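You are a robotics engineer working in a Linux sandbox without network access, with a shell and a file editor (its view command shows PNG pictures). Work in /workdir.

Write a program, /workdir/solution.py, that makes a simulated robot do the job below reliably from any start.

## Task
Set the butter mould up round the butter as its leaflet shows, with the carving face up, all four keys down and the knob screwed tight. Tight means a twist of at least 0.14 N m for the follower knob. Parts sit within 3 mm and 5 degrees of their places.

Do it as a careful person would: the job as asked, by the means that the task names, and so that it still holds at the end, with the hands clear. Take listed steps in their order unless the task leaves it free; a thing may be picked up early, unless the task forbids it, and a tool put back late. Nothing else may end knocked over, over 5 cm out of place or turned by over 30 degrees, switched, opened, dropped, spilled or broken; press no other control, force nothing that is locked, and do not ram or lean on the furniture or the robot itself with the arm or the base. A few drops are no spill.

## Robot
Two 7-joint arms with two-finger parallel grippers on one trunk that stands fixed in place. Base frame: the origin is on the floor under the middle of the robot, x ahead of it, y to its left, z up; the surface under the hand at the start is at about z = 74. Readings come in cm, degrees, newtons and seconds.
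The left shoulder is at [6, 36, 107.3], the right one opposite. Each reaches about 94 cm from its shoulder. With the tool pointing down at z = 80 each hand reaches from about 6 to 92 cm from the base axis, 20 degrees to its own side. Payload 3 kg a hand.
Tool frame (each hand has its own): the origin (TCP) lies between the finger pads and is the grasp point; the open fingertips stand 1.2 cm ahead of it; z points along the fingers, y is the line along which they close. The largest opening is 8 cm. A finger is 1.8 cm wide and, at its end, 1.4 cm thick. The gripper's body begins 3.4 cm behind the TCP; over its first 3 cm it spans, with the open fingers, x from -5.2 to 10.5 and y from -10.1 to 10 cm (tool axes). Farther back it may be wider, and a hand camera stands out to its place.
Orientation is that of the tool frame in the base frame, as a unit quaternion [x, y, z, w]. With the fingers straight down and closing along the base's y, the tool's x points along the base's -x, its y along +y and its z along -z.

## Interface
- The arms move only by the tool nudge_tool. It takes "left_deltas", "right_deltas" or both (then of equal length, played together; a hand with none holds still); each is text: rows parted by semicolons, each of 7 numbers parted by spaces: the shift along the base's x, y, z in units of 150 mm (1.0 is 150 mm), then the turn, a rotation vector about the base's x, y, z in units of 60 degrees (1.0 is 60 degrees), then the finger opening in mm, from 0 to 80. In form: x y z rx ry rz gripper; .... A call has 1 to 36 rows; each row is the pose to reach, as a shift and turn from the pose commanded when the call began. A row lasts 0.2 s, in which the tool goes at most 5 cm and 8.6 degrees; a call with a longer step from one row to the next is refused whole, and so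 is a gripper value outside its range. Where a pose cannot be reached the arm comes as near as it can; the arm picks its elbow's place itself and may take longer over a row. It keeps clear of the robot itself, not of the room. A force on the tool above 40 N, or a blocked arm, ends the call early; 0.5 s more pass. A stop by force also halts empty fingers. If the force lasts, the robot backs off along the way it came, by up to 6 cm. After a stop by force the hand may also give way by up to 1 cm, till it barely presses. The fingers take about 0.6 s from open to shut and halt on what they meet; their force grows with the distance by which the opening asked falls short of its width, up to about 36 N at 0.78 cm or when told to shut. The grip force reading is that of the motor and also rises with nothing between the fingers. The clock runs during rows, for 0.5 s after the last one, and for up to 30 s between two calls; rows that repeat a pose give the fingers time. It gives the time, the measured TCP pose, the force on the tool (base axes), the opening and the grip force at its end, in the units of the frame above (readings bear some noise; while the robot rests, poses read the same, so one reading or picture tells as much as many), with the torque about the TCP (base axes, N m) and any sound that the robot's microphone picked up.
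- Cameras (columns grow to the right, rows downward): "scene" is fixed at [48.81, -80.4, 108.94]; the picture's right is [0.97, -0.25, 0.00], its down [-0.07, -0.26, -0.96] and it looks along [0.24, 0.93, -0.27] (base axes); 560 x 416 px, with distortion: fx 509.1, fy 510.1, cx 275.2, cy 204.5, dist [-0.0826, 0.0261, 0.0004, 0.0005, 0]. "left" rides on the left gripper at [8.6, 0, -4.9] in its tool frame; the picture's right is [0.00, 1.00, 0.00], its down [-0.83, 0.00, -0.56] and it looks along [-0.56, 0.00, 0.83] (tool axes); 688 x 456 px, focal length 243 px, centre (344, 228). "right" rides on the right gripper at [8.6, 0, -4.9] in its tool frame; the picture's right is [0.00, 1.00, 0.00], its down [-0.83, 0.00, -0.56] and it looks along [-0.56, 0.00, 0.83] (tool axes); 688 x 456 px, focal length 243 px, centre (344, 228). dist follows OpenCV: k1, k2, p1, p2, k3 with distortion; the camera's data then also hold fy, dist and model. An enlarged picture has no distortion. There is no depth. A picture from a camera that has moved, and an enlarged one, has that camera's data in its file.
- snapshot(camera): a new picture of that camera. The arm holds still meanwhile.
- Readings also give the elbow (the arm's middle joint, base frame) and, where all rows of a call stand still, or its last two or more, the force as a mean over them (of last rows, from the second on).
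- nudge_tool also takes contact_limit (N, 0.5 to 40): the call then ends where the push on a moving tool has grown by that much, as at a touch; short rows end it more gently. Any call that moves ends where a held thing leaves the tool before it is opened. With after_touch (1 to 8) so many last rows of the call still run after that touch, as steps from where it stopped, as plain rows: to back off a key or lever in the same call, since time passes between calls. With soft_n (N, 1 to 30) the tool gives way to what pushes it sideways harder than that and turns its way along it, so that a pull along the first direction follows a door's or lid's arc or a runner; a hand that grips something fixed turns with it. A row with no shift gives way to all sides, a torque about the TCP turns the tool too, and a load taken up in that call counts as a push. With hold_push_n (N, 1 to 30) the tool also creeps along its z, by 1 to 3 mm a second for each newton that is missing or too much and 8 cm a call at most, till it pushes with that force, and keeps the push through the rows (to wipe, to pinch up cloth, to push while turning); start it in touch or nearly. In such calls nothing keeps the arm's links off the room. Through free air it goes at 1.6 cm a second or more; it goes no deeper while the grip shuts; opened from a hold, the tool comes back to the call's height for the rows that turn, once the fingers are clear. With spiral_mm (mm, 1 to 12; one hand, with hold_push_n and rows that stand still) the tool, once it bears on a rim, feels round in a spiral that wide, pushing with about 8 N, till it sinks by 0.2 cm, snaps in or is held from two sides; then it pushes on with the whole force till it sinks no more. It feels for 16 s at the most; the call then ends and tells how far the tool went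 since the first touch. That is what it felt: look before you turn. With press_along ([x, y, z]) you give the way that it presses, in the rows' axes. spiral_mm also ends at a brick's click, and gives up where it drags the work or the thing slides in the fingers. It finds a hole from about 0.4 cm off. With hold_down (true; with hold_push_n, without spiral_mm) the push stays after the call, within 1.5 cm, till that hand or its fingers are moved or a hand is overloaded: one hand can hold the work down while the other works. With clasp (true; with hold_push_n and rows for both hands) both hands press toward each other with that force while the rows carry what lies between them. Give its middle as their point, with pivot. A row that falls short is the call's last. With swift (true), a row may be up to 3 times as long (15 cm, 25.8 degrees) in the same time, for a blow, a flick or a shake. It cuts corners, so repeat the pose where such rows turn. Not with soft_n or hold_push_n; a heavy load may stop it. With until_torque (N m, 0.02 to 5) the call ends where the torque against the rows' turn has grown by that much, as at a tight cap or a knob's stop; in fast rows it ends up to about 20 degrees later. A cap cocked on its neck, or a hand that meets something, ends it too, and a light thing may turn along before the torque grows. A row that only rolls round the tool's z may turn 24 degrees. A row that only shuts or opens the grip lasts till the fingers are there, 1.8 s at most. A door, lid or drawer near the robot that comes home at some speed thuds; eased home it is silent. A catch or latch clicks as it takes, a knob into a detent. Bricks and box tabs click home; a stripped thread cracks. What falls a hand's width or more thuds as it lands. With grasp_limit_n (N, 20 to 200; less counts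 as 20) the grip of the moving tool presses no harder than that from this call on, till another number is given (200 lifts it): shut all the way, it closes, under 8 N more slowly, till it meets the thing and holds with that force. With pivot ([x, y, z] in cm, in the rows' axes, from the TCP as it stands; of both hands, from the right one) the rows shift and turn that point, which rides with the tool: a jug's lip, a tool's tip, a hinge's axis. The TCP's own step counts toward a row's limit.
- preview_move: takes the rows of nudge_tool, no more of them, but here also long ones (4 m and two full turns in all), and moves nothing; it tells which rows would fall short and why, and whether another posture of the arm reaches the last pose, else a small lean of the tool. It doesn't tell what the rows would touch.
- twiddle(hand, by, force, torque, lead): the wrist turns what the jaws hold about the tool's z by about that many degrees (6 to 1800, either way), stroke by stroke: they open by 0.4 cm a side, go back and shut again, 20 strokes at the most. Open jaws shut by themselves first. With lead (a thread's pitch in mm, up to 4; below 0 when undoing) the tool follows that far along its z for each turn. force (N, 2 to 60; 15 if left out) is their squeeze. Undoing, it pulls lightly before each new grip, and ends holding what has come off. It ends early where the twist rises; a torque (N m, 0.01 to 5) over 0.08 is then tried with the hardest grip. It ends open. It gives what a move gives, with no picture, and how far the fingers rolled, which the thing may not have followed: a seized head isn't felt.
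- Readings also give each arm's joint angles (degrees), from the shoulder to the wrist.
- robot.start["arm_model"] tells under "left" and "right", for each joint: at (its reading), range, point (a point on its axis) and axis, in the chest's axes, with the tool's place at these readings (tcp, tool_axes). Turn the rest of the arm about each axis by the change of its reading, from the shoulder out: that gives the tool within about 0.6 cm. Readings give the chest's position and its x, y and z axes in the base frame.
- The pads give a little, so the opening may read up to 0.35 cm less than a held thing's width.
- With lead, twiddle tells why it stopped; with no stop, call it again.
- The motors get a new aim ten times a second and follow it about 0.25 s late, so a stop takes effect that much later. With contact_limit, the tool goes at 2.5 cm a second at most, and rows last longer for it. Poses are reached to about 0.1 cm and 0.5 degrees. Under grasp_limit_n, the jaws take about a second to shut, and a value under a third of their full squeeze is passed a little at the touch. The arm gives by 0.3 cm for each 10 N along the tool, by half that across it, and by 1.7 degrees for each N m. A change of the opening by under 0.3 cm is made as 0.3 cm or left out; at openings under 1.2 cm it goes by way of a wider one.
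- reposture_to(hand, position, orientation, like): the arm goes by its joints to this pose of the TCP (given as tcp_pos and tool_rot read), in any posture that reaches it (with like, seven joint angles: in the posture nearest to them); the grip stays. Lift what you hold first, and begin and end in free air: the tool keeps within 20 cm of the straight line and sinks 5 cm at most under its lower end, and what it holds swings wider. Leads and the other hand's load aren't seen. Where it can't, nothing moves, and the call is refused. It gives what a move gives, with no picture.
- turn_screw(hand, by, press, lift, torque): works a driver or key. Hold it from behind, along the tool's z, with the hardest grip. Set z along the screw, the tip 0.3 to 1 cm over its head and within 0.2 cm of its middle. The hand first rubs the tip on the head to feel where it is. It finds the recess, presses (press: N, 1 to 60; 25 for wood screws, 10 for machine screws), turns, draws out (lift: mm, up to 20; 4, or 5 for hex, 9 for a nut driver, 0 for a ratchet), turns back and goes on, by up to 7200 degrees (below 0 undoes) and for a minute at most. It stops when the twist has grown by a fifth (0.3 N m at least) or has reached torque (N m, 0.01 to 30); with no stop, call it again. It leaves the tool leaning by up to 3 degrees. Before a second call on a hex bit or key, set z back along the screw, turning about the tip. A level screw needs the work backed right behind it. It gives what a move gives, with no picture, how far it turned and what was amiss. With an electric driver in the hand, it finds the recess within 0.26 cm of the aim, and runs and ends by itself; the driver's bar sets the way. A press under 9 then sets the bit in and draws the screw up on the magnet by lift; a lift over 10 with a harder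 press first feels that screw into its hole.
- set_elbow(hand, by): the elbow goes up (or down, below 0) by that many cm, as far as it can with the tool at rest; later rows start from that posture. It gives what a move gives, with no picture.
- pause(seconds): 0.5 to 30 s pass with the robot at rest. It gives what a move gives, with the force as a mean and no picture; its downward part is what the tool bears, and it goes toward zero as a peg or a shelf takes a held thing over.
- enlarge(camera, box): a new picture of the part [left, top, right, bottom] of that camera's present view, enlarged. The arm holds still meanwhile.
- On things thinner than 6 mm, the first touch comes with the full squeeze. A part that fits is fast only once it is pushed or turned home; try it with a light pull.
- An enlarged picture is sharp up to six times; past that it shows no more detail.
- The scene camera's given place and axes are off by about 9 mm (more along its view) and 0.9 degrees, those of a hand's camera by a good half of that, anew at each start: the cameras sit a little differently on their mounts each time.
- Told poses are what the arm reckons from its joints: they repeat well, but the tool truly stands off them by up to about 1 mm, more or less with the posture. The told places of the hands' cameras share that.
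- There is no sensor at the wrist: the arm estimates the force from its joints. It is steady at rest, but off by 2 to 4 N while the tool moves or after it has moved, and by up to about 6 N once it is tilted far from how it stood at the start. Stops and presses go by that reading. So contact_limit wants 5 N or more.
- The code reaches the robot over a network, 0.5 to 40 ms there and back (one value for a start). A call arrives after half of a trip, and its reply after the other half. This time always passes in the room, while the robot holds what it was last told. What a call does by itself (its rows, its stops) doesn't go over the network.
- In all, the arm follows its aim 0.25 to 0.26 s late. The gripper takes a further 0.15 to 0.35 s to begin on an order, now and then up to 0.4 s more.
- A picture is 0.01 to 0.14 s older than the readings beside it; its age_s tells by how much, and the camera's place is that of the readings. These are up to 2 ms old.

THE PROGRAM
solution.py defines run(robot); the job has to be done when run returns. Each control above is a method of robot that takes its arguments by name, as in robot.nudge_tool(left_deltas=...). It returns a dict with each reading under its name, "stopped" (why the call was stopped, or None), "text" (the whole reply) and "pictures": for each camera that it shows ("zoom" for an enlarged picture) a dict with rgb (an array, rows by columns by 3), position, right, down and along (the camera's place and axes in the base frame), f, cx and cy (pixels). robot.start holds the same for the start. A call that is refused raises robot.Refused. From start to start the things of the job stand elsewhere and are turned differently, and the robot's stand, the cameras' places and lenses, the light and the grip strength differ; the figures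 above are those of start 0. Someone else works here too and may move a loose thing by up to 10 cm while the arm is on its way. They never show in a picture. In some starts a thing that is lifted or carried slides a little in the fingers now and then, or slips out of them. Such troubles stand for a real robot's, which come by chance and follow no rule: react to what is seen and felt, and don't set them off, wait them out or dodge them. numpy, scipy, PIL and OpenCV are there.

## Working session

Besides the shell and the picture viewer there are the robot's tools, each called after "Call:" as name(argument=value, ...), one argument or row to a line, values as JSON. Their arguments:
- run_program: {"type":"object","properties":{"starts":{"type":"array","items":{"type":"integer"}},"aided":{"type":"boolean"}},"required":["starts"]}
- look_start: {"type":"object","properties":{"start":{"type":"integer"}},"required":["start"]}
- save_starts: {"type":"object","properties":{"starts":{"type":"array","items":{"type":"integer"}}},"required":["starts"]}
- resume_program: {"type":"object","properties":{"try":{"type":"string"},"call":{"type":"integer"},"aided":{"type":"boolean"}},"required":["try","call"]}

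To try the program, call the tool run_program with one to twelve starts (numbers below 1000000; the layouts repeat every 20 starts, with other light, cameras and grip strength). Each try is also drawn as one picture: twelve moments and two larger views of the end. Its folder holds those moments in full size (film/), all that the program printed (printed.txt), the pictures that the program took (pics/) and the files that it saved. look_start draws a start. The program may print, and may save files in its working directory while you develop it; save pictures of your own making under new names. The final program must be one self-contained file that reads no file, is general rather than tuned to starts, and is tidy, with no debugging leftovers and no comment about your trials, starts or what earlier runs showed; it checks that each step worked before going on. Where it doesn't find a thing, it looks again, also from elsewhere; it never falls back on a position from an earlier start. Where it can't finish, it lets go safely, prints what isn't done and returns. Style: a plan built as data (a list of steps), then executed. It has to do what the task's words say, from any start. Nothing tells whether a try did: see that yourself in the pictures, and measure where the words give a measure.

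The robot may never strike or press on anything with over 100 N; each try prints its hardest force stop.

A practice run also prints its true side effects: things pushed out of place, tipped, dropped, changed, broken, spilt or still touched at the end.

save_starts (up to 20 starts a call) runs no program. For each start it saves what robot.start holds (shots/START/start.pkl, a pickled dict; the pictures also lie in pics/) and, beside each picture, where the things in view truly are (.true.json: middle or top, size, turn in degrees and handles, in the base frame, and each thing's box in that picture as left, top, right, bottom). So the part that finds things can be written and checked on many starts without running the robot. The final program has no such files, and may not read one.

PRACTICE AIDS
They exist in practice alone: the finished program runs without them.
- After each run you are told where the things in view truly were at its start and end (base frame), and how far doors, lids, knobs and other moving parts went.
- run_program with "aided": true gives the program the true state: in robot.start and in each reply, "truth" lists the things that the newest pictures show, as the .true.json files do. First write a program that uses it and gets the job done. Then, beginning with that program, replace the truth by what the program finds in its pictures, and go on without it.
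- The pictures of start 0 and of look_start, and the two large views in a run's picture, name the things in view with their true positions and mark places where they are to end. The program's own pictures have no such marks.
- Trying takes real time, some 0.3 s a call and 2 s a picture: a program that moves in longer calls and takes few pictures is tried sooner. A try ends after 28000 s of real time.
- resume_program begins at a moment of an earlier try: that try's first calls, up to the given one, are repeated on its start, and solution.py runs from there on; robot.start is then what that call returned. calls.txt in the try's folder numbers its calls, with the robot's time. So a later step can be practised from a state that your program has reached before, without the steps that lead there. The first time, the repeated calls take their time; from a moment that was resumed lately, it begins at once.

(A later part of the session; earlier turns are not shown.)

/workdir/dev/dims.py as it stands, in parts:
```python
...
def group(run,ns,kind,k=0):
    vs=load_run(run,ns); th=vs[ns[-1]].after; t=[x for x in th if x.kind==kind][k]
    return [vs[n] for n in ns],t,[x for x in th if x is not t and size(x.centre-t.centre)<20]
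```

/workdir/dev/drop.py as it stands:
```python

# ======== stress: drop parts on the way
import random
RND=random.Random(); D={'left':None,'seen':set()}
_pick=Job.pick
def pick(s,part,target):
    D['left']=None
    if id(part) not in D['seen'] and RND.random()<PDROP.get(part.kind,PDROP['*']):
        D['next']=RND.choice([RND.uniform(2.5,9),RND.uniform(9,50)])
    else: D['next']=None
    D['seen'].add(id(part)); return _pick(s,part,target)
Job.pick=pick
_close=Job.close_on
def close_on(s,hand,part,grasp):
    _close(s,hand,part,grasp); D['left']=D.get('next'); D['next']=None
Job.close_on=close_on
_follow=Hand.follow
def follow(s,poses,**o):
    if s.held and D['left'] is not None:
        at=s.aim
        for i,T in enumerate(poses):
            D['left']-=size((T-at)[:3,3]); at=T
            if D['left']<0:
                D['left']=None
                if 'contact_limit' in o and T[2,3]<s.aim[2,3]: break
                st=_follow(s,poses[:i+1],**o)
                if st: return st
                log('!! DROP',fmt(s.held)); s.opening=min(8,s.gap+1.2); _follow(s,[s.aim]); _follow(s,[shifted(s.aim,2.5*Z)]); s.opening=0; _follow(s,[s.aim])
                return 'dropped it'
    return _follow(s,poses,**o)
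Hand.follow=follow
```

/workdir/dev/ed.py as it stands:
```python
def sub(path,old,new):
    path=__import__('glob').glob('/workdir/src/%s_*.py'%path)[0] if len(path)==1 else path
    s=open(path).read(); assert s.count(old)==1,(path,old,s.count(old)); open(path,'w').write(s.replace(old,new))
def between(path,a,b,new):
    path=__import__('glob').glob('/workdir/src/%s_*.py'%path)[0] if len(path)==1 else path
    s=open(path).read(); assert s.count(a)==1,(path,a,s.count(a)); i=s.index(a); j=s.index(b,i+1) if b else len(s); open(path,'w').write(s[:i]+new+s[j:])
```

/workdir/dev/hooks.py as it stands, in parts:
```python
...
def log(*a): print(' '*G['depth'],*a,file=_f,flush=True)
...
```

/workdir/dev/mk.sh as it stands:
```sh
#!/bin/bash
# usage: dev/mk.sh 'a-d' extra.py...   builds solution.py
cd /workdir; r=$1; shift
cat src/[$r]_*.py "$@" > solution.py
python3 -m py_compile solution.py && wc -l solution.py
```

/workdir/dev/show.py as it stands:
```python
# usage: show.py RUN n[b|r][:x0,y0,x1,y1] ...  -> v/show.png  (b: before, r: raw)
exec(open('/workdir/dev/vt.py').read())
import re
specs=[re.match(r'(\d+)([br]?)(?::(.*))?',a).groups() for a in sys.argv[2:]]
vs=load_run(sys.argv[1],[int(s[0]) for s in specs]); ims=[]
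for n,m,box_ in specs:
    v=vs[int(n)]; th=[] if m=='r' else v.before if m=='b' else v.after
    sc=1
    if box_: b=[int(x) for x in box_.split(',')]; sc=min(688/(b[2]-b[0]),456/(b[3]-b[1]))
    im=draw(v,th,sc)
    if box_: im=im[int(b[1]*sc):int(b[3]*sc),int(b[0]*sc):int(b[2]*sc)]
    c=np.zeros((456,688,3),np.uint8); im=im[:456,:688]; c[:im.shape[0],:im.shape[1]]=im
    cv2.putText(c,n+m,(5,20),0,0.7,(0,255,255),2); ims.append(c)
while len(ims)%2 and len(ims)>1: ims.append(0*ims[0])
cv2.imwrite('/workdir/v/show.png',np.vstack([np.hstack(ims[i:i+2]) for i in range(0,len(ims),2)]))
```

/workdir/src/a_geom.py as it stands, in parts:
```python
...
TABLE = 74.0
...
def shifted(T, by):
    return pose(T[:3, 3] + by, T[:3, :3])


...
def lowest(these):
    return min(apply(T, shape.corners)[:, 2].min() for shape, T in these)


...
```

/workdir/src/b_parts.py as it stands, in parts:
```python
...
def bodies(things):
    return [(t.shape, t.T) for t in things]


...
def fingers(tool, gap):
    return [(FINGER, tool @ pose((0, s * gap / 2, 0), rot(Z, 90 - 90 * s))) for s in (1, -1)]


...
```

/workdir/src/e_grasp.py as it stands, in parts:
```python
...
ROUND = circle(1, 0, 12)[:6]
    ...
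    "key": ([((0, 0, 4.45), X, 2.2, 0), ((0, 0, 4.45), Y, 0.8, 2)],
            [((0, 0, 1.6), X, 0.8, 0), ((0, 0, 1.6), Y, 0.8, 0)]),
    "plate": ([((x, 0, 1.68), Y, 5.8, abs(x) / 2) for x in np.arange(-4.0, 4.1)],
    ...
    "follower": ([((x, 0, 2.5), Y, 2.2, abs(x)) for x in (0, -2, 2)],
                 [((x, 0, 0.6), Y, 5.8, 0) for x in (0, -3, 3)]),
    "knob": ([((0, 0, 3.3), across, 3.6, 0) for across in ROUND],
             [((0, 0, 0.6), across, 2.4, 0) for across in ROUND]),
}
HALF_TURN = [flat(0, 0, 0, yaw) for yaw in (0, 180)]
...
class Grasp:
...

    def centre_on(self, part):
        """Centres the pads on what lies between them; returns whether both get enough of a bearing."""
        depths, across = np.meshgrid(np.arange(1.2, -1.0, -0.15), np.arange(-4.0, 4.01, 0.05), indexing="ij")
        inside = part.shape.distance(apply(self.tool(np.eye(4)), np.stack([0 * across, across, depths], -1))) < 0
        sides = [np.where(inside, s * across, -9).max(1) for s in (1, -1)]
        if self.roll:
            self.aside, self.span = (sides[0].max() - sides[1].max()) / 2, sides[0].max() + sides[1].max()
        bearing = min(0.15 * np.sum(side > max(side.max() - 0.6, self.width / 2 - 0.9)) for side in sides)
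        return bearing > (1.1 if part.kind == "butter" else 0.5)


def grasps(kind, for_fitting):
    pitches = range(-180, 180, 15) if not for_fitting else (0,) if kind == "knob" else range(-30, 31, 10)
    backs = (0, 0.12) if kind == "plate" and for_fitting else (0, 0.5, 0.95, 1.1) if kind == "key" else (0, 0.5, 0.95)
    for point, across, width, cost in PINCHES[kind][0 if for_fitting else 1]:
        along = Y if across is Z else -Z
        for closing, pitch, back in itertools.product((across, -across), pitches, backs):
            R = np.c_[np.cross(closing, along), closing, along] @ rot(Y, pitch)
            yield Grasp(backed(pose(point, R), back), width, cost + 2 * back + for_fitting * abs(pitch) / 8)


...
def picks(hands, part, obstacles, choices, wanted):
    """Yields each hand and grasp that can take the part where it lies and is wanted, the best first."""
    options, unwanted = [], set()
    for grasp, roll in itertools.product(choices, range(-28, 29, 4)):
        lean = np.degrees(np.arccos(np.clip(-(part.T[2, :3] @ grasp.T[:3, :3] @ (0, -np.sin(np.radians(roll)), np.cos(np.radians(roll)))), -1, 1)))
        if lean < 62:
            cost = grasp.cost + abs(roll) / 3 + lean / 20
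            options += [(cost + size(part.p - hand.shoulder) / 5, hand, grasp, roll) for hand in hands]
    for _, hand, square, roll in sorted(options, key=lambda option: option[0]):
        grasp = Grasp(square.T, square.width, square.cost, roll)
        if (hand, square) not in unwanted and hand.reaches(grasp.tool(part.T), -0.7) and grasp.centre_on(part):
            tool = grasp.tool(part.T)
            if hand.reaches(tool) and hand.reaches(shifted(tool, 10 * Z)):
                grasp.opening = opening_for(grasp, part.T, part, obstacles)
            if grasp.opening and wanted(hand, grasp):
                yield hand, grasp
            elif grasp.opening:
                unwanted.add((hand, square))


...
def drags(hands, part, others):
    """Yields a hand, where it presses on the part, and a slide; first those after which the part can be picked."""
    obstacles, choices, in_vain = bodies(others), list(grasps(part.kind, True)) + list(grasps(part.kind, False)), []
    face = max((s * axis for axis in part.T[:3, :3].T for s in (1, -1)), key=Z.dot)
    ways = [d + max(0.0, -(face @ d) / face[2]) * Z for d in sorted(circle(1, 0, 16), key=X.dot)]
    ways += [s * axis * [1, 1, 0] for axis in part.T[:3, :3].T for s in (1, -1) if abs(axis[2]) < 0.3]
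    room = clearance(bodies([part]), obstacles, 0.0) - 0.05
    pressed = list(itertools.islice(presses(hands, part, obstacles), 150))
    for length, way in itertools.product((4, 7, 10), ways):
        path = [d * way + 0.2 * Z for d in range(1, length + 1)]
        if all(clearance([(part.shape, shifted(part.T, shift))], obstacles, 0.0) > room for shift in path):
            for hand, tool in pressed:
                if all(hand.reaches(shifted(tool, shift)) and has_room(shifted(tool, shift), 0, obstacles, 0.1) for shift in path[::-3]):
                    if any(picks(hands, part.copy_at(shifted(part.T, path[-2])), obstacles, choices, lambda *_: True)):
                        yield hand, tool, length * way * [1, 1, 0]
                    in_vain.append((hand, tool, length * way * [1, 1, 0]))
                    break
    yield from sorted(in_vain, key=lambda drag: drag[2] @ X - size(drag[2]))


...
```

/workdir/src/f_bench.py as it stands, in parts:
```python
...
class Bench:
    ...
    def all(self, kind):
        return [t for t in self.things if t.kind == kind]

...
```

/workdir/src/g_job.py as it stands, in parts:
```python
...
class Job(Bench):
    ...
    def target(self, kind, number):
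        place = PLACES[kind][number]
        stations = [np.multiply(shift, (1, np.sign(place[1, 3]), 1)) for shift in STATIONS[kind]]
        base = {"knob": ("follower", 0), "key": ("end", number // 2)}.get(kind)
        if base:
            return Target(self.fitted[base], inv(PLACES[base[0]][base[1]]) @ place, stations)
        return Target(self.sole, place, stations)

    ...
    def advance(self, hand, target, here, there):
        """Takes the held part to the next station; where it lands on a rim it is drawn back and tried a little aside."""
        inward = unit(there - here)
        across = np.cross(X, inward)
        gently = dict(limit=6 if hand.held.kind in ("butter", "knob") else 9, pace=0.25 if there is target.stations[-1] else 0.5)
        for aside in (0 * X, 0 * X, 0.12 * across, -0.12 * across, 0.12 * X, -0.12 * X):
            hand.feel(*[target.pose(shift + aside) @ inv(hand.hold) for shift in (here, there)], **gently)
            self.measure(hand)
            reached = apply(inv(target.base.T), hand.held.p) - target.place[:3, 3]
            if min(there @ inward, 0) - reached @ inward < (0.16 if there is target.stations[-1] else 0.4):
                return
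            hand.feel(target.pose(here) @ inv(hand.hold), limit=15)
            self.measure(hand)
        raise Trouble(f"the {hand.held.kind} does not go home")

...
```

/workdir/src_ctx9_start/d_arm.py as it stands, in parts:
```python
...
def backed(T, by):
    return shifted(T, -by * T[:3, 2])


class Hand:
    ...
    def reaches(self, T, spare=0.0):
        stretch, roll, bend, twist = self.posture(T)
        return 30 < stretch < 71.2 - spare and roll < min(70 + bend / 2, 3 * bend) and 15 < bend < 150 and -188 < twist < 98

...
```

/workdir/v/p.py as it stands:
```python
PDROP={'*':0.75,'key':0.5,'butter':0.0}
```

```bash
cd /workdir && export OMP_NUM_THREADS=1 OPENBLAS_NUM_THREADS=1 && pkill -f cover.py; cat > v/e1.py <<'E'
exec(open('/workdir/dev/ed.py').read())
sub('e','else (0, 0.5, 0.95, 1.1) if kind == "key" else (0, 0.5, 0.95)','else (0, 0.5) if kind == "key" else (0, 0.5, 0.95)')
sub('e','''    def centre_on(self, part):''','''    def keep_above(self, level, part):
        """Goes less deep where a fingertip would come below the level."""
        tool = self.tool(part.T)
        self.T = backed(self.T, max(0.0, level - lowest(fingers(tool, self.width + 0.8))) / -tool[2, 2])

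    def centre_on(self, part):''')
sub('e','''(1.1 if part.kind == "butter" else 0.5)''','''(1.1 if part.kind == "butter" else 0.4 if part.kind == "key" else 0.5)''')
sub('e','''        if (hand, square) not in unwanted and hand.reaches(grasp.tool(part.T), -0.7) and grasp.centre_on(part):
            tool = grasp.tool(part.T)
            if hand.reaches(tool) and hand.reaches(shifted(tool, 10 * Z)):''','''        if (hand, square) not in unwanted and hand.reaches(grasp.tool(part.T), -0.7):
            grasp.keep_above(floor + 0.2, part)
            if grasp.centre_on(part) and all(hand.reaches(shifted(grasp.tool(part.T), up * Z)) for up in (0, 10)):''')
sub('e','options, unwanted = [], set()','options, unwanted, floor = [], set(), max(TABLE, lowest(bodies([part])))')
sub('e','shifted(part.T, path[-2])','shifted(part.T, (length - 1.5) * way)')
E
python3 v/e1.py; (nohup python3 dev/cover.py 1 key > v/cov1.txt 2>&1 &) ; (nohup python3 dev/cover.py 2 key > v/cov2.txt 2>&1 &) ; sleep 420; grep -hvE "FIT|PASS" v/cov[12].txt; wc -l v/cov[12].txt
```

```text
6 0 key 1 [81.4  8.6 74.4] tilt 90  ([4. 0.] lean15)  ([ 6. -3.] lean15) DRAG  15s
7 0 key 2 [66.4 17.3 76.9] tilt 90 LAY roll 0 5s
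16 1 key 3 [60.3 11.7 76.2] tilt 90 LAY roll 0 2s
25 2 key 1 [69.9 22.1 76.2] tilt 90  ([0. 4.] lean0) DRAG  11s
26 2 key 3 [ 81.9 -13.2  74.4] tilt 90  ([ 5. -5.] lean0) DRAG  33s
35 3 key 1 [69.7  5.6 74.4] tilt 90  ([-2.  4.] lean0) DRAG  14s
36 3 key 2 [57.3  0.5 83.6] tilt 98 LAY roll 8 17s
45 4 key 1 [66.4  4.5 83.3] tilt 113 LAY roll -24 12s
46 4 key 2 [48.4 13.9 74.4] tilt 90  ([-7.  0.] lean0) DRAG  37s
47 4 key 3 [45.8 12.7 74.4] tilt 90  ([-4.  2.] lean15)  ([-4.  0.] lean0)  ([-7.  0.] lean0) DRAG  98s
56 5 key 2 [ 55.5 -15.5  84.3] tilt 90 LAY roll 0 17s
65 6 key 0 [69.1 27.5 76.2] tilt 90 LAY roll 0 4s
66 6 key 1 [66.5 25.9 76.2] tilt 90  ([3. 3.] lean0) DRAG  33s
67 6 key 2 [67.2 22.1 76.2] tilt 90  ([0. 4.] lean15)  ([ 4. -2.] lean0) DRAG  67s
76 7 key 0 [66.8 10.8 76.9] tilt 90 LAY roll 0 11s
77 7 key 1 [78.5 11.5 76.2] tilt 90 LAY roll 0 8s
78 7 key 3 [73.5 11.6 76.2] tilt 90 LAY roll 0 10s
87 8 key 0 [70.4 22.  76.2] tilt 90 LAY roll 0 5s
6 0 key 1 [77.7 10.1 74.4] tilt 90 LAY roll 0 3s
7 0 key 3 [63.1 20.6 76.2] tilt 90 LAY roll 0 7s
16 1 key 0 [71.6 15.2 76.9] tilt 90 LAY roll 0 3s
17 1 key 3 [52.3  9.9 75.1] tilt 90  ([-10.  -1.] lean0)  ([-4.  0.] lean15) DRAG  44s
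26 2 key 0 [73.9 23.9 76.2] tilt 90 LAY roll 0 4s
27 2 key 1 [65.7 13.3 74.4] tilt 90 NONE  6s
36 3 key 1 [69.7 13.2 76.2] tilt 90 LAY roll 0 8s
37 3 key 3 [65.4 16.8 76.2] tilt 90 LAY roll 0 8s
47 4 key 3 [75.   7.2 75.7] tilt 59 LAY roll -12 6s
56 5 key 1 [69.3 13.4 76.2] tilt 90  ([2. 4.] lean0) DRAG  28s
65 6 key 1 [52.7 16.4 75.1] tilt 90  ([-6. -3.] lean15) DRAG  49s
66 6 key 2 [61.3 34.  76.9] tilt 90 LAY roll 0 9s
67 6 key 3 [75.3 -8.8 74.4] tilt 90  ([-4. -2.] lean15)  ([ 4. -2.] lean15)  ([-10.   0.] lean30)  ([4. 0.] lean15) NONE  50s
76 7 key 0 [75.8 14.5 76.9] tilt 90 LAY roll 0 7s
77 7 key 2 [73.6 17.5 76.2] tilt 90 LAY roll 0 10s
78 7 key 3 [73.7  3.6 74.4] tilt 90  ([-4. -2.] lean0)  ([ 4. -2.] lean0) DRAG  38s
87 8 key 1 [70.1 10.8 76.7] tilt 74  ([ 0. 10.] lean15) DRAG  85s
  18 v/cov1.txt
  18 v/cov2.txt
  36 total
```

```bash
cd /workdir && export OMP_NUM_THREADS=1 OPENBLAS_NUM_THREADS=1 && pkill -f cover.py; cat > v/e1.py <<'E'
exec(open('/workdir/dev/ed.py').read())
sub('e','((0, 0, 1.6), Y, 0.8, 0)]),','((0, 0, 1.6), Y, 0.8, 0), ((0, 0, 2.8), Z, 5.6, 3)]),')
sub('e','''[((x, 0, 0.6), Y, 5.8, 0) for x in (0, -3, 3)]),''','''[((x, 0, 0.6), Y, 5.8, 0) for x in (0, -3, 3)] + [((x, 0, 1.2), Z, 2.4, 1) for x in (-2.5, 2.5)]),''')
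sub('e','''for across in ROUND]),
}''','''for across in ROUND] + [((0, 0, 2.2), Z, 4.4, 3)]),
}''')
E
python3 v/e1.py; (nohup sh -c "python3 dev/cover.py 1 > v/cov1.txt; python3 dev/cover.py 2 > v/cov2.txt" >/dev/null 2>&1 &) ; dev/mk.sh a-h dev/hooks.py v/p.py dev/drop.py
```

```text
2061 solution.py
```

Call:
run_program(
  starts=[146,148,150,153,157],
  aided=true,
)

```text
start 146: the program ran to its end; ended at 1909 s after 905 calls; force stops 0; side effects: none; picture: runs/067_start146/film.png
truly, at the start (base frame, cm): mould sole middle [70.0, 4.6, 75.4], turned -85.0 degrees; mould end middle [60.3, 42.1, 78.5], turned -87.0 degrees; mould side middle [72.8, 33.8, 78.0], turned -87.0 degrees; mould end middle [60.6, 36.1, 78.5], turned -87.0 degrees; mould side middle [78.3, 34.1, 78.0], turned -87.0 degrees; mould key middle [66.5, 29.9, 77.2], turned -87.0 degrees; mould key middle [66.8, 23.9, 77.2], turned -87.0 degrees; mould key middle [61.5, 29.7, 77.2], turned -87.0 degrees; mould key middle [61.8, 23.7, 77.2], turned -87.0 degrees; carved print plate middle [65.7, -20.9, 75.8], turned -93.0 degrees; butter block middle [82.7, -27.5, 76.7], turned 88.0 degrees; mould follower middle [47.9, -19.3, 76.4], turned -60.0 degrees; follower knob middle [46.7, 30.7, 75.7], turned -29.0 degrees; mould rack middle [66.3, 33.4, 74.9], turned -87.0 degrees; mould parts board middle [65.7, -20.9, 74.6], turned -93.0 degrees; striped shirt middle [67.2, 59.6, 77.0], its own corners (two of the hem, then the upper outer ends) [[68.3, 56.4, 74.9], [69.0, 59.0, 74.1], [75.8, 65.4, 74.1], [57.2, 56.9, 74.2]], the middle of its top edge [65.5, 63.9, 74.2], 21% lying open
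truly, at the end (base frame, cm): mould sole middle [67.6, 4.8, 75.4], turned -85.0 degrees; mould end middle [67.0, 12.6, 79.5], turned 95.0 degrees; mould side middle [71.4, 5.0, 80.0], turned -85.0 degrees; mould end middle [68.3, -3.1, 79.5], turned 95.0 degrees; mould side middle [64.0, 4.5, 80.0], turned -85.0 degrees; mould key middle [66.5, 29.9, 77.2], turned -87.0 degrees; mould key middle [66.8, 23.9, 77.2], turned -87.0 degrees; mould key middle [61.5, 29.7, 77.2], turned -87.0 degrees; mould key middle [48.1, 15.8, 76.8], turned 90.0 degrees; carved print plate middle [67.7, 4.8, 77.1], turned -85.0 degrees; butter block middle [67.7, 4.8, 79.8], turned 95.0 degrees; mould follower middle [47.8, -19.3, 76.4], turned -60.0 degrees; follower knob middle [46.7, 30.7, 75.7], turned -29.0 degrees; mould rack middle [66.3, 33.4, 74.9], turned -87.0 degrees; striped shirt middle [67.2, 59.6, 77.0], its own corners (two of the hem, then the upper outer ends) [[68.3, 56.4, 74.9], [69.0, 59.0, 74.1], [75.8, 65.4, 74.1], [57.2, 56.9, 74.2]], the middle of its top edge [65.5, 63.9, 74.2], 21% lying open; mould parts board middle [65.7, -20.9, 74.6], turned -93.0 degrees
fit part end 0: the left hand dropped it
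fit part end 1: the left hand dropped it
fit part plate 0: the right hand dropped it
hang on tenons side 0: the left hand dropped it
fit part key 0: the key cannot be brought to its place
fit part key 0: the key cannot be brought to its place
fit part key 0: the key cannot be brought to its place
fit part key 0: the key cannot be brought to its place
fit part key 0: the key cannot be brought to its place
Not done: fit part key 0; fit part key 1; fit part key 2; fit part key 3; fit part follower 0; fit part knob 0; inspect

start 148: the program ran to its end; ended at 1498 s after 698 calls; force stops 0; side effects: none; picture: runs/067_start148/film.png
truly, at the start (base frame, cm): mould sole middle [67.6, -1.6, 75.4], turned -87.0 degrees; mould end middle [60.6, 35.1, 78.5], turned -92.0 degrees; mould side middle [72.2, 25.6, 78.0], turned -92.0 degrees; mould end middle [60.4, 29.1, 78.5], turned -92.0 degrees; mould side middle [77.7, 25.4, 78.0], turned -92.0 degrees; mould key middle [65.6, 22.4, 77.2], turned -92.0 degrees; mould key middle [65.3, 16.4, 77.2], turned -92.0 degrees; mould key middle [60.6, 22.6, 77.2], turned -92.0 degrees; mould key middle [60.3, 16.6, 77.2], turned -92.0 degrees; carved print plate middle [67.7, -35.9, 75.8], turned 80.0 degrees; butter block middle [78.8, -28.6, 77.4], turned 94.0 degrees; mould follower middle [52.2, -30.2, 76.8], turned -115.0 degrees; follower knob middle [45.8, 24.6, 75.6], turned -160.0 degrees; mould rack middle [65.7, 25.9, 74.9], turned -92.0 degrees; mould parts board middle [67.1, -28.3, 74.6], turned -85.0 degrees; striped shirt middle [67.2, 54.6, 77.0], its own corners (two of the hem, then the upper outer ends) [[68.3, 51.4, 74.9], [69.0, 54.0, 74.1], [75.8, 60.4, 74.1], [57.2,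 51.9, 74.2]], the middle of its top edge [65.5, 58.9, 74.2], 21% lying open
truly, at the end (base frame, cm): mould sole middle [62.5, -2.7, 75.4], turned -88.0 degrees; mould end middle [62.1, 5.2, 79.5], turned 92.0 degrees; mould side middle [66.2, -2.6, 80.0], turned -88.0 degrees; mould end middle [62.8, -10.6, 79.5], turned 92.0 degrees; mould side middle [58.7, -2.8, 80.0], turned -88.0 degrees; mould key middle [65.6, 22.4, 77.2], turned -92.0 degrees; mould key middle [65.3, 16.4, 77.2], turned -93.0 degrees; mould key middle [60.6, 22.6, 77.2], turned -92.0 degrees; mould key middle [44.1, 12.0, 76.8], turned 0.0 degrees; carved print plate middle [62.5, -2.7, 77.1], turned 92.0 degrees; butter block middle [62.5, -2.8, 79.8], turned 92.0 degrees; mould follower middle [52.2, -30.2, 76.8], turned -115.0 degrees; striped shirt middle [67.2, 54.6, 77.0], its own corners (two of the hem, then the upper outer ends) [[68.3, 51.4, 74.9], [69.0, 54.0, 74.1], [75.8, 60.4, 74.1], [57.2, 51.9, 74.2]], the middle of its top edge [65.5, 58.9, 74.2], 21% lying open; mould parts board middle [67.1, -28.3, 74.6], turned -85.0 degrees; mould rack middle [65.7, 25.9, 74.9], turned -92.0 degrees
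fit part end 0: the left hand dropped it
fit part end 1: the left hand dropped it
fit part plate 0: the right hand dropped it
fit part key 0: the left hand dropped it
fit part key 0: the key cannot be brought to its place
fit part key 0: the key does not go home
fit part key 0: the key cannot be brought to its place
fit part key 0: the key does not go home
Not done: fit part key 0; fit part key 1; fit part key 2; fit part key 3; fit part follower 0; fit part knob 0; inspect

start 150: the program ran to its end; ended at 2218 s after 1144 calls; force stops 0; side effects: none; picture: runs/067_start150/film.png
truly, at the start (base frame, cm): mould sole middle [76.6, 10.2, 75.4], turned -99.0 degrees; mould end middle [68.6, 49.0, 78.5], turned -97.0 degrees; mould side middle [79.3, 38.5, 78.0], turned -97.0 degrees; mould end middle [67.8, 43.0, 78.5], turned -97.0 degrees; mould side middle [84.8, 37.8, 78.0], turned -97.0 degrees; mould key middle [72.4, 35.9, 77.2], turned -97.0 degrees; mould key middle [71.7, 29.9, 77.2], turned -97.0 degrees; mould key middle [67.5, 36.5, 77.2], turned -97.0 degrees; mould key middle [66.7, 30.6, 77.2], turned -97.0 degrees; carved print plate middle [67.7, -21.7, 75.8], turned 98.0 degrees; butter block middle [85.8, -17.8, 77.4], turned -179.0 degrees; mould follower middle [54.5, -13.4, 76.4], turned -60.0 degrees; follower knob middle [60.1, 32.3, 77.6], turned -148.0 degrees; mould rack middle [72.9, 39.3, 74.9], turned -97.0 degrees; mould parts board middle [72.1, -17.1, 74.6], turned -88.0 degrees; striped shirt middle [72.1, 64.6, 77.0], its own corners (two of the hem, then the upper outer ends) [[73.3, 61.4, 74.9], [74.0, 64.0, 74.1], [80.8, 70.4, 74.1], [62.2, 61.9, 74.2]], the middle of its top edge [70.5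, 69.0, 74.2], 21% lying open
truly, at the end (base frame, cm): mould sole middle [68.3, 9.6, 75.4], turned -98.0 degrees; mould end middle [69.4, 17.4, 79.5], turned -99.0 degrees; mould side middle [71.9, 9.0, 80.0], turned -98.0 degrees; mould end middle [67.1, 1.8, 79.5], turned -99.0 degrees; mould side middle [64.6, 10.2, 80.0], turned -98.0 degrees; mould key middle [72.4, 35.9, 77.2], turned -97.0 degrees; mould key middle [67.5, 36.5, 77.2], turned -97.0 degrees; mould key middle [47.9, 16.0, 76.8], turned 0.0 degrees; carved print plate middle [68.3, 9.6, 77.1], turned 81.0 degrees; butter block middle [68.3, 9.7, 79.8], turned 81.0 degrees; mould follower middle [54.4, -13.4, 76.4], turned -61.0 degrees; follower knob middle [60.2, 32.1, 77.6], turned -87.0 degrees; mould rack middle [72.9, 39.3, 74.9], turned -97.0 degrees; striped shirt middle [72.1, 64.6, 77.0], its own corners (two of the hem, then the upper outer ends) [[73.3, 61.4, 74.9], [74.0, 64.0, 74.1], [80.8, 70.4, 74.1], [62.2, 61.9, 74.2]], the middle of its top edge [70.5, 69.0, 74.2], 21% lying open
fit part butter 0: the right hand met something on its way down
hang on tenons side 1: the left hand dropped it
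fit part key 0: the left hand dropped it
fit part key 0: the key cannot be brought to its place
fit part key 0: the key cannot be brought to its place
fit part key 0: the key cannot be brought to its place
fit part key 0: the key cannot be brought to its place
Not done: fit part key 0; fit part key 1; fit part key 2; fit part key 3; fit part follower 0; fit part knob 0; inspect

start 153: the program ran to its end; ended at 2206 s after 1015 calls; force stops 0; side effects: none; picture: runs/067_start153/film.png
truly, at the start (base frame, cm): mould sole middle [63.1, 7.2, 75.4], turned -3.0 degrees; mould end middle [60.0, 42.7, 78.5], turned -86.0 degrees; mould side middle [72.6, 34.5, 78.0], turned -86.0 degrees; mould end middle [60.4, 36.7, 78.5], turned -86.0 degrees; mould side middle [78.1, 34.9, 78.0], turned -86.0 degrees; mould key middle [66.4, 30.6, 77.2], turned -86.0 degrees; mould key middle [66.8, 24.6, 77.2], turned -86.0 degrees; mould key middle [61.4, 30.3, 77.2], turned -86.0 degrees; mould key middle [61.8, 24.3, 77.2], turned -86.0 degrees; carved print plate middle [67.3, -26.5, 75.8], turned 92.0 degrees; butter block middle [81.4, -23.0, 77.2], turned 160.0 degrees; mould follower middle [52.7, -17.6, 76.8], turned -41.0 degrees; follower knob middle [44.8, 22.3, 75.7], turned -156.0 degrees; mould parts board middle [66.0, -21.0, 74.6], turned -90.0 degrees; mould rack middle [66.1, 34.1, 74.9], turned -86.0 degrees
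truly, at the end (base frame, cm): mould sole middle [63.1, 7.2, 75.4], turned -3.0 degrees; mould end middle [55.2, 7.6, 79.5], turned -3.0 degrees; mould side middle [63.4, 11.0, 80.0], turned -3.0 degrees; mould end middle [71.0, 6.8, 79.5], turned -3.0 degrees; mould side middle [62.9, 3.4, 80.0], turned -3.0 degrees; mould key middle [66.6, 30.7, 77.2], turned -86.0 degrees; mould key middle [44.0, 8.0, 76.8], turned 90.0 degrees; mould key middle [62.6, 30.3, 77.7], turned -86.0 degrees; mould key middle [71.3, 11.7, 82.0], turned -3.0 degrees; butter block middle [63.1, 7.3, 79.8], turned -3.0 degrees; mould follower middle [52.6, -17.6, 76.8], turned -41.0 degrees; follower knob middle [44.8, 22.3, 75.7], turned -156.0 degrees; mould rack middle [66.1, 34.1, 74.9], turned -86.0 degrees; striped shirt middle [67.2, 59.6, 77.0], its own corners (two of the hem, then the upper outer ends) [[68.3, 56.4, 74.9], [69.0, 59.0, 74.1], [75.8, 65.4, 74.1], [57.2, 56.9, 74.2]], the middle of its top edge [65.5, 63.9, 74.2], 21% lying open; mould parts board middle [65.9, -21.0, 74.6], turned -90.0 degrees
fit part end 0: the left hand dropped it
fit part end 1: the left hand dropped it
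fit part plate 0: the right hand dropped it
fit part butter 0: the mould is not where it was
fit part butter 0: the butter does not go home
hang on tenons side 1: the left hand dropped it
fit part key 0: the key does not go home
fit part key 1: the left hand dropped it
fit part key 1: the key lies where no hand can take it
fit part key 1: the key cannot be brought to its place
fit part key 1: the key cannot be brought to its place
fit part key 1: the key cannot be brought to its place
Not done: fit part key 1; fit part key 2; fit part key 3; fit part follower 0; fit part knob 0; inspect

start 157: the program ran to its end; ended at 2083 s after 786 calls; force stops 0; side effects: none; picture: runs/067_start157/film.png
truly, at the start (base frame, cm): mould sole middle [67.5, -9.6, 75.4], turned -95.0 degrees; mould end middle [61.7, 28.4, 78.5], turned -92.0 degrees; mould side middle [73.3, 18.9, 78.0], turned -92.0 degrees; mould end middle [61.4, 22.4, 78.5], turned -92.0 degrees; mould side middle [78.8, 18.7, 78.0], turned -92.0 degrees; mould key middle [66.6, 15.7, 77.2], turned -92.0 degrees; mould key middle [66.4, 9.7, 77.2], turned -92.0 degrees; mould key middle [61.7, 15.9, 77.2], turned -92.0 degrees; mould key middle [61.4, 9.9, 77.2], turned -92.0 degrees; carved print plate middle [64.2, -45.9, 75.7], turned 118.0 degrees; butter block middle [66.2, -29.6, 77.4], turned -156.0 degrees; mould follower middle [51.0, -32.8, 76.8], turned -113.0 degrees; follower knob middle [53.8, 16.3, 77.6], turned -89.0 degrees; mould parts board middle [66.0, -36.0, 74.6], turned -90.0 degrees; mould rack middle [66.8, 19.2, 74.9], turned -92.0 degrees; striped shirt middle [67.2, 44.6, 77.0], its own corners (two of the hem, then the upper outer ends) [[68.3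, 41.4, 74.9], [69.0, 44.0, 74.1], [75.8, 50.4, 74.1], [57.2, 41.9, 74.2]], the middle of its top edge [65.5, 48.9, 74.2], 21% lying open
truly, at the end (base frame, cm): mould sole middle [58.2, -8.6, 75.4], turned -95.0 degrees; mould end middle [52.6, 44.8, 77.7], turned 31.0 degrees; mould side middle [48.8, 35.9, 78.1], turned -143.0 degrees; mould end middle [40.4, 34.5, 77.7], turned -148.0 degrees; mould side middle [44.1, 43.6, 78.1], turned -145.0 degrees; mould key middle [66.6, 15.7, 77.2], turned -92.0 degrees; mould key middle [66.4, 9.7, 77.2], turned -92.0 degrees; mould key middle [61.6, 15.9, 77.2], turned -92.0 degrees; mould key middle [43.9, 14.5, 74.4], turned 0.0 degrees; carved print plate middle [58.2, -9.2, 77.1], turned 84.0 degrees; butter block middle [57.4, -9.0, 79.8], turned -97.0 degrees; mould follower middle [50.9, -32.8, 76.7], turned -113.0 degrees; follower knob middle [54.1, 16.3, 77.6], turned -27.0 degrees; striped shirt middle [67.3, 44.3, 76.9], its own corners (two of the hem, then the upper outer ends) [[68.4, 41.3, 74.8], [69.0, 43.9, 74.1], [75.8, 50.4, 74.1], [57.4, 41.3, 74.4]], the middle of its top edge [65.5, 48.8, 74.2], 21% lying open; mould parts board middle [66.0, -36.0, 74.6], turned -90.0 degrees; mould rack middle [66.8, 19.2, 74.9], turned -92.0 degrees
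fit part end 0: the left hand stopped in row 4 (left hand): the held thing left the tool; the commanded pose is now the measured one
fit part end 1: the left hand dropped it
hang on tenons side 0: the left hand dropped it
hang on tenons side 1: the left hand dropped it
fit part key 0: the key cannot be brought to its place
fit part key 0: the mould is not where it was
fit part key 0: the sole cannot be found
fit part key 0: the sole cannot be found
fit part key 0: the sole cannot be found
Not done: fit part key 0; fit part key 1; fit part key 2; fit part key 3; fit part follower 0; fit part knob 0; inspect
```

```bash
cd /workdir && pkill -f cover.py; pkill -f "sh -c python3 dev/cover"; n=$(grep -n "the mould is not where" runs/067_start157/log.txt | head -1 | cut -d: -f1); sed -n "$((n-16)),$((n+6))p" runs/067_start157/log.txt | cut -c1-200; echo 153; n=$(grep -n "the mould is not where" runs/067_start153/log.txt | head -1 | cut -d: -f1); sed -n "$((n-12)),$((n+3))p" runs/067_start153/log.txt | cut -c1-200
```

```text
  measure_hold v156 tcp[-0.01 -0.27  4.83] lean[-0.    0.04 -1.  ] key 46/46 true[ 0.22  0.02 -0.04] 
  confirm v156 True sole@[57.99 -8.66 75.4 ]/84/t0 step[-0.03  0.03 -0.01 -0.   -0.02 -0.05] sol 6/7 end 33/35 but 20/20 sid 58/65 true[0.21 0.06 0.  ] 
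  measure off[-0.03 -0.03  2.94 -1.07  0.21 -0.1 ] F[0.1 1.1 0.6] ae[-0.04  0.02 -0.39] 
     * left [ 62.47 -17.    84.42] F [0.1, -0.4, 2.2] gap 2.12 37.8 ['stopped in row 16 (left hand): touch']
  measure_hold v157 tcp[-0.01 -0.27  4.83] lean[-0.    0.04 -1.  ] sol 6/7 end 33/35 but 20/20 sid 58/65 true[ 0.24  0.08 -0.07] 
  confirm v157 True sole@[58.03 -8.68 75.39]/85/t0 step[ 0.04 -0.03 -0.01  0.01  0.04  0.12] sol 7/9 end 27/29 but 14/14 sid 53/57 true[0.17 0.08 0.01] 
  measure off[ 0.03 -0.01  0.38 -0.35 -0.05 -0.22] F[ 0.1 -0.4  2.2] ae[-0.05 -0.02 -0.01] 
  measure_hold v158 tcp[-0.02 -0.27  4.83] lean[-0.    0.03 -1.  ] key 51/53 true[ 0.26  0.04 -0.09] 
  confirm v158 True sole@[58.   -8.63 75.4 ]/85/t0 step[-0.03  0.05  0.01 -0.   -0.04 -0.02] sol 5/7 end 32/35 but 21/22 sid 61/67 true[ 0.2   0.03 -0.  ] 
  measure off[ 0.03  0.    3.29  0.55 -0.13  0.13] F[-0.6  0.4  0.3] ae[-0.01  0.06  0.  ] 
     * left [ 62.33 -17.03  84.42] F [0.5, 0.7, 2.1] gap 2.12 37.8 ['stopped in row 15 (left hand): touch']
  measure_hold v159 tcp[-0.02 -0.27  4.83] lean[-0.    0.03 -1.  ] sol 5/7 end 32/35 but 21/22 sid 61/67 true[ 0.23  0.02 -0.07] 
  confirm v159 True sole@[58.01 -8.68 75.4 ]/85/t0 step[ 0.01 -0.05 -0.   -0.    0.02 -0.03] sol 8/9 end 28/29 but 14/14 sid 48/50 true[ 0.19  0.08 -0.  ] 
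  measure off[-0.    0.04  0.37 -0.15  0.02  0.16] F[0.5 0.7 2.1] ae[-0.   -0.04 -0.02] 
  measure_hold v160 tcp[-0.03 -0.47  4.74] lean[ 0.    0.44 -0.9 ] key 24/69 true[-0.35  0.11 -0.13] 
  confirm v160 False sole@[58.01 -8.68 75.4 ]/85/t0 step[ 0.01 -0.21  0.    0.01 -0.01  0.4 ] sol 1/7 end 13/40 but 17/22 sid 12/67 true[ 0.19  0.08 -0.  ] 
  !! measure the mould is not where it was
     * left [ 62.27 -17.06  87.21] F [-1.1, 0.8, -1.7] gap 2.12 37.7 ['left hand out of reach, approached as far as the arm can: row 6 (row 6: joint 3 at its end (1 is at the shoulder); short by 0.2 c
 > recover call 611 t 1267.9
  > inspect call 613 t 1274.2
   examine None sole@[58.01 -8.68 75.4 ]/85/t0 sol 103/281 end 65/266 end 51/254 but 36/85 sid 91/298 sid 75/298 true[ 0.19  0.08 -0.  ] (12s)
   > relocate sole@[58.01 -8.68 75.4 ]/85/t0 call 619 t 1290.8
    best_in sole 0.43 sole@[64.13 -9.41 75.41]/82/t0 (19s)
153
 > fit_part butter 0 call 167 t 347.3
  examine [v55,v56] butter@[ 81.34 -23.09  77.16]/160/t9 but 156/172 true[0.06 0.09 0.04] 
  choose_pick butter@[ 81.34 -23.09  77.16]/160/t9 [right,G(p[0.  0.  2.3] z[-0.17  0.   -0.98] y[0. 1. 0.] w5.4 r0 o8.0)] J[  68.32    3.96   53.64 -148.25] 
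  confirm v57 True butter@[ 81.33 -23.08  77.16]/160/t9 step[-0.01  0.01  0.   -0.08  0.1   0.05] but 225/244 true[0.07 0.08 0.04] 
  confirm v58 True butter@[ 81.34 -23.09  77.16]/160/t9 step[ 0.01 -0.01  0.    0.09 -0.04 -0.04] but 239/257 true[0.06 0.09 0.04] 
  closings 41N n55 5.11>4.98/4.0 5.11>5.11/1.2 5.12>5.07/2.2 5.12>5.13/2.4 5.12>5.07/2.1 5.13>5.11/1.9 5.13>5.07/1.6 5.13>5.13/0.8 5.14>5.09/2.0 5.14>5.15/1.7 5.14>5.09/2.0 5.14>5.15/1.8 5.15>5.11/1.6
  measure_hold v59 tcp[-0.2  -0.02  2.44] lean[-0.17  0.01 -0.99] but 46/65 true[ 0.85 -0.24 -0.07] 
  measure_hold v60 tcp[-0.08 -0.02  2.62] lean[-0.17  0.02 -0.98] but 48/67 true[-0.66  0.08  0.03] 
  confirm v60 True sole@[63.02  7.19 75.41]/177/t0 step[ 0.04  0.03 -0.01  0.05  0.02 -0.16] sol 61/73 end 85/145 pla 1/10 true[ 0.08  0.01 -0.01] 
  measure off[0.15 0.   7.36 0.75 0.22 0.36] F[-0.7 -2.9 -4.4] ae[0.01 0.05 0.03] 
  measure_hold v61 tcp[-0.14 -0.1   2.9 ] lean[-0.15  0.06 -0.99] but 43/67 true[-0.54  0.1  -0.24] 
  confirm v61 False sole@[63.02  7.19 75.41]/177/t0 step[ 0.02 -0.    0.01 -0.05 -0.    0.01] sol 49/57 end 11/11 end 41/124 true[ 0.08  0.01 -0.01] 
  !! measure the mould is not where it was
 > recover call 418 t 741.0
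  > inspect call 419 t 745.5
   examine [v62,v63] sole@[63.09  7.29 75.48]/177/t0 sol 279/367 end 320/420 end 329/401 pla 450/503 true[ 0.01 -0.09 -0.08] 
```

```bash
cd /workdir && export OMP_NUM_THREADS=1 OPENBLAS_NUM_THREADS=1 && cat > v/e1.py <<'E'
exec(open('/workdir/dev/ed.py').read())
sub('e','else (0, 0.5) if kind == "key" else (0, 0.5, 0.95)','else (0, 0.5, 0.95)')
sub('g','''        for aside in (0 * X, 0 * X,''','''        near_enough = 0.4 if there is not target.stations[-1] else 0.8 if hand.held.kind == "key" else 0.16
        for aside in (0 * X, 0 * X,''')
sub('g','''< (0.16 if there is target.stations[-1] else 0.4):''','''< near_enough:''')
E
python3 v/e1.py; (nohup sh -c "python3 dev/cover.py 1 > v/cov1.txt; python3 dev/cover.py 2 > v/cov2.txt" >/dev/null 2>&1 &) ; n=$(grep -n "the mould is not where" runs/067_start153/log.txt | head -1 | cut -d: -f1); sed -n "$((n+4)),$((n+42))p" runs/067_start153/log.txt | grep -E "measure |measure_hold|\*|!!|closings|misfit" | cut -c1-150; python3 dev/show.py 067_start153 59 60 61 64
```

```text
   misfit [v62,v63] 0.06 [ 0.03  0.02  0.01 -0.14 -0.02  0.02] end 306/400 true[-0.01 -0.02 -0.08] 
   misfit [v62,v63] 0.33 [-0.23 -0.02  0.05 -0.1   0.34 -0.25] end 155/395 true[-0.1   0.02 -0.04] 
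   misfit [v62,v63] 0.06 [ 0.06 -0.03 -0.01 -0.33 -0.11  0.16] pla 450/502 true[ 0.05  0.03 -0.03] 
  measure_hold v64 tcp[ 0.57 -0.3   2.68] lean[-0.14  0.08 -0.99] but 24/82 true[ 0.18 -0.1  -1.01] 
  measure off[ 0.64 -0.34  7.75  0.99 -0.35 -0.39] F[-1.2 -1.8 -4.6] ae[0.01 0.07 0.  ] 
  measure_hold v65 tcp[ 0.55 -0.34  2.55] lean[-0.16  0.08 -0.98] but 46/70 true[ 0.17 -0.1  -1.12] 
  measure off[-0.02  0.    1.29  0.37  0.91 -0.12] F[-1.3 -3.9 -1.4] ae[-0.02 -0.02  0.14] 
     * right [63.6   6.75 81.37] F [-1.2, -3.1, -2.9] gap 5.02 6.2 ['stopped in row 4 (right hand): touch']
  measure_hold v66 tcp[ 0.55 -0.34  2.51] lean[-0.18  0.1  -0.98] but 41/68 true[ 0.14 -0.22 -1.05] 
  measure off[-0.1   0.09  1.1   1.27  1.15 -0.13] F[-1.2 -3.1 -2.9] ae[-0.01  0.    0.01] 
  measure_hold v67 tcp[ 0.53 -0.33  2.55] lean[-0.19  0.1  -0.98] but 43/68 true[ 0.15 -0.1  -1.06] 
  measure off[-0.07 -0.05  1.13 -0.3   0.89 -0.52] F[ 1.5 -1.6  0.3] ae[0.02 0.05 0.15] 
     * right [63.5   6.9  81.17] F [-1.6, -3.4, -2.3] gap 5.05 7.3 ['stopped in row 5 (right hand): touch']
  measure_hold v68 tcp[ 0.5  -0.34  2.45] lean[-0.21  0.12 -0.97] but 43/69 true[ 0.12 -0.16 -1.  ] 
  measure off[-0.02 -0.04  0.98  1.1   0.84 -0.17] F[-1.6 -3.4 -2.3] ae[-0.03 -0.   -0.01] 
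  measure_hold v69 tcp[ 0.48 -0.33  2.47] lean[-0.22  0.11 -0.97] but 44/67 true[ 0.15 -0.19 -0.98] 
  measure off[-0.07  0.06  1.06 -0.6   0.53 -0.07] F[ 0.2 -2.2 -0.8] ae[ 0.03 -0.09  0.08] 
     * right [63.48  6.85 81.06] F [-0.7, -1.6, -2.0] gap 5.07 7.0 ['stopped in row 5 (right hand): touch']
  measure_hold v70 tcp[ 0.48 -0.34  2.35] lean[-0.23  0.11 -0.97] but 44/66 true[ 0.1  -0.19 -0.98] 
  measure off[-0.02 -0.01  0.98  0.24  0.6   0.09] F[-0.7 -1.6 -2. ] ae[-0.03 -0.02 -0.02] 
  measure_hold v71 tcp[ 0.46 -0.33  2.34] lean[-0.24  0.11 -0.97] but 45/66 true[ 0.11 -0.18 -0.96] 
  measure off[-0.    0.09  1.04 -0.22  0.34 -0.06] F[-0.7 -0.1 -2.3] ae[-0.03 -0.08  0.05] 
     * right [63.47  6.88 81.11] F [0.2, -1.6, -1.3] gap 5.05 7.3 ['stopped in row 3 (right hand): touch']
  measure_hold v72 tcp[ 0.46 -0.33  2.31] lean[-0.23  0.11 -0.97] but 32/51 true[ 0.08 -0.24 -1.01] 
  measure off[ 0.01 -0.04  1.08  0.23 -0.17 -0.09] F[ 0.2 -1.6 -1.3] ae[-0.  0.  0.] 
  measure_hold v73 tcp[ 0.46 -0.33  2.34] lean[-0.23  0.1  -0.97] but 45/67 true[ 0.07 -0.2  -0.98] 
  measure off[-0.01 -0.04  1.06 -0.51 -0.02 -0.13] F[-0.3 -2.1 -0.4] ae[0.01 0.02 0.07] 
     * right [63.35  6.9  81.  ] F [-1.2, 0.6, -1.4] gap 5.07 7.7 ['stopped in row 4 (right hand): touch']
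```

View /workdir/v/show.png

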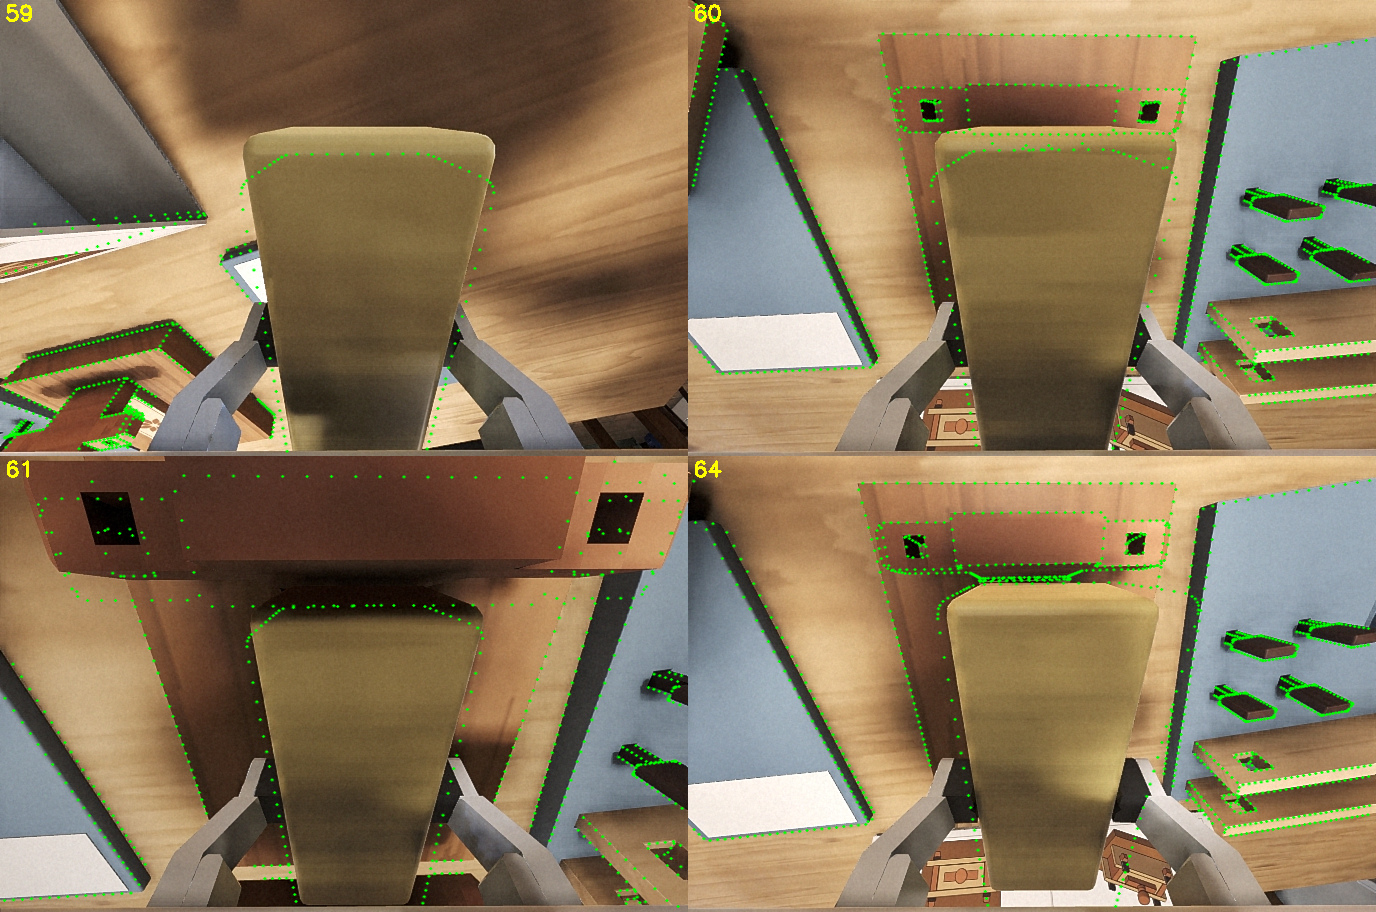

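```bash
cd /workdir && python3 - <<'E'
import re,glob,collections
import numpy as np
R=collections.defaultdict(list); bad=[]
for f in sorted(glob.glob('runs/0[56]*/log.txt')):
    for l in open(f):
        m=re.match(r'\s*measure_hold v(\d+) tcp\[.*?\] lean\[.*?\] (\w+) (\d+)/(\d+) true\[(.*?)\]',l)
        if m:
            e=np.linalg.norm([float(x) for x in m.group(5).split()]); s=int(m.group(3))/max(20,int(m.group(4)))
            R[m.group(2),e<0.45].append(s)
            if e>=0.45 and m.group(2)!='but': bad.append((f[5:17],m.group(1),m.group(2),round(s,2),round(e,2)))
for k in sorted(R): print(k,len(R[k]),np.percentile(R[k],[0,5,25,50,75,95,100]).round(2))
print(bad[:30])
E
grep -H "measure_hold.* but " runs/06[0-7]*/log.txt | awk -F'true' '{split($2,a,/[][ ]+/); e=sqrt(a[2]^2+a[3]^2+a[4]^2); if(e>0.4) print}' | grep -v 067_start153 | cut -c6-130 | head
```

```text
('but', np.False_) 17 [0.29 0.47 0.63 0.66 0.68 0.76 0.95]
('but', np.True_) 110 [0.2  0.7  0.88 0.93 0.95 0.97 0.98]
('end', np.True_) 285 [0.31 0.8  0.85 0.87 0.89 0.92 0.93]
('fol', np.False_) 2 [0.77 0.77 0.77 0.77 0.78 0.78 0.78]
('fol', np.True_) 82 [0.36 0.67 0.73 0.8  0.84 0.87 0.92]
('key', np.True_) 453 [0.2  0.81 0.9  0.95 0.98 1.   1.  ]
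('kno', np.True_) 94 [0.73 0.78 0.84 0.88 0.91 0.96 0.96]
('pla', np.True_) 103 [0.86 0.89 0.91 0.93 0.94 0.95 0.99]
('sid', np.True_) 330 [0.16 0.76 0.89 0.93 0.95 0.97 0.99]
[('065_start126', '108', 'fol', 0.77, np.float64(0.5)), ('065_start126', '110', 'fol', 0.78, np.float64(0.47))]
063_start104/log.txt:  measure_hold v43 tcp[0.73 0.02 2.56] lean[-0.01 -0.   -1.  ] but 54/57 true[-0.05  0.8  -0.03] 
067_start150/log.txt:  measure_hold v38 tcp[ 0.76 -0.04  2.31] lean[ 0.41  0.01 -0.91] but 13/25 true[ 1.82 -0.08 -1.  ] 
```

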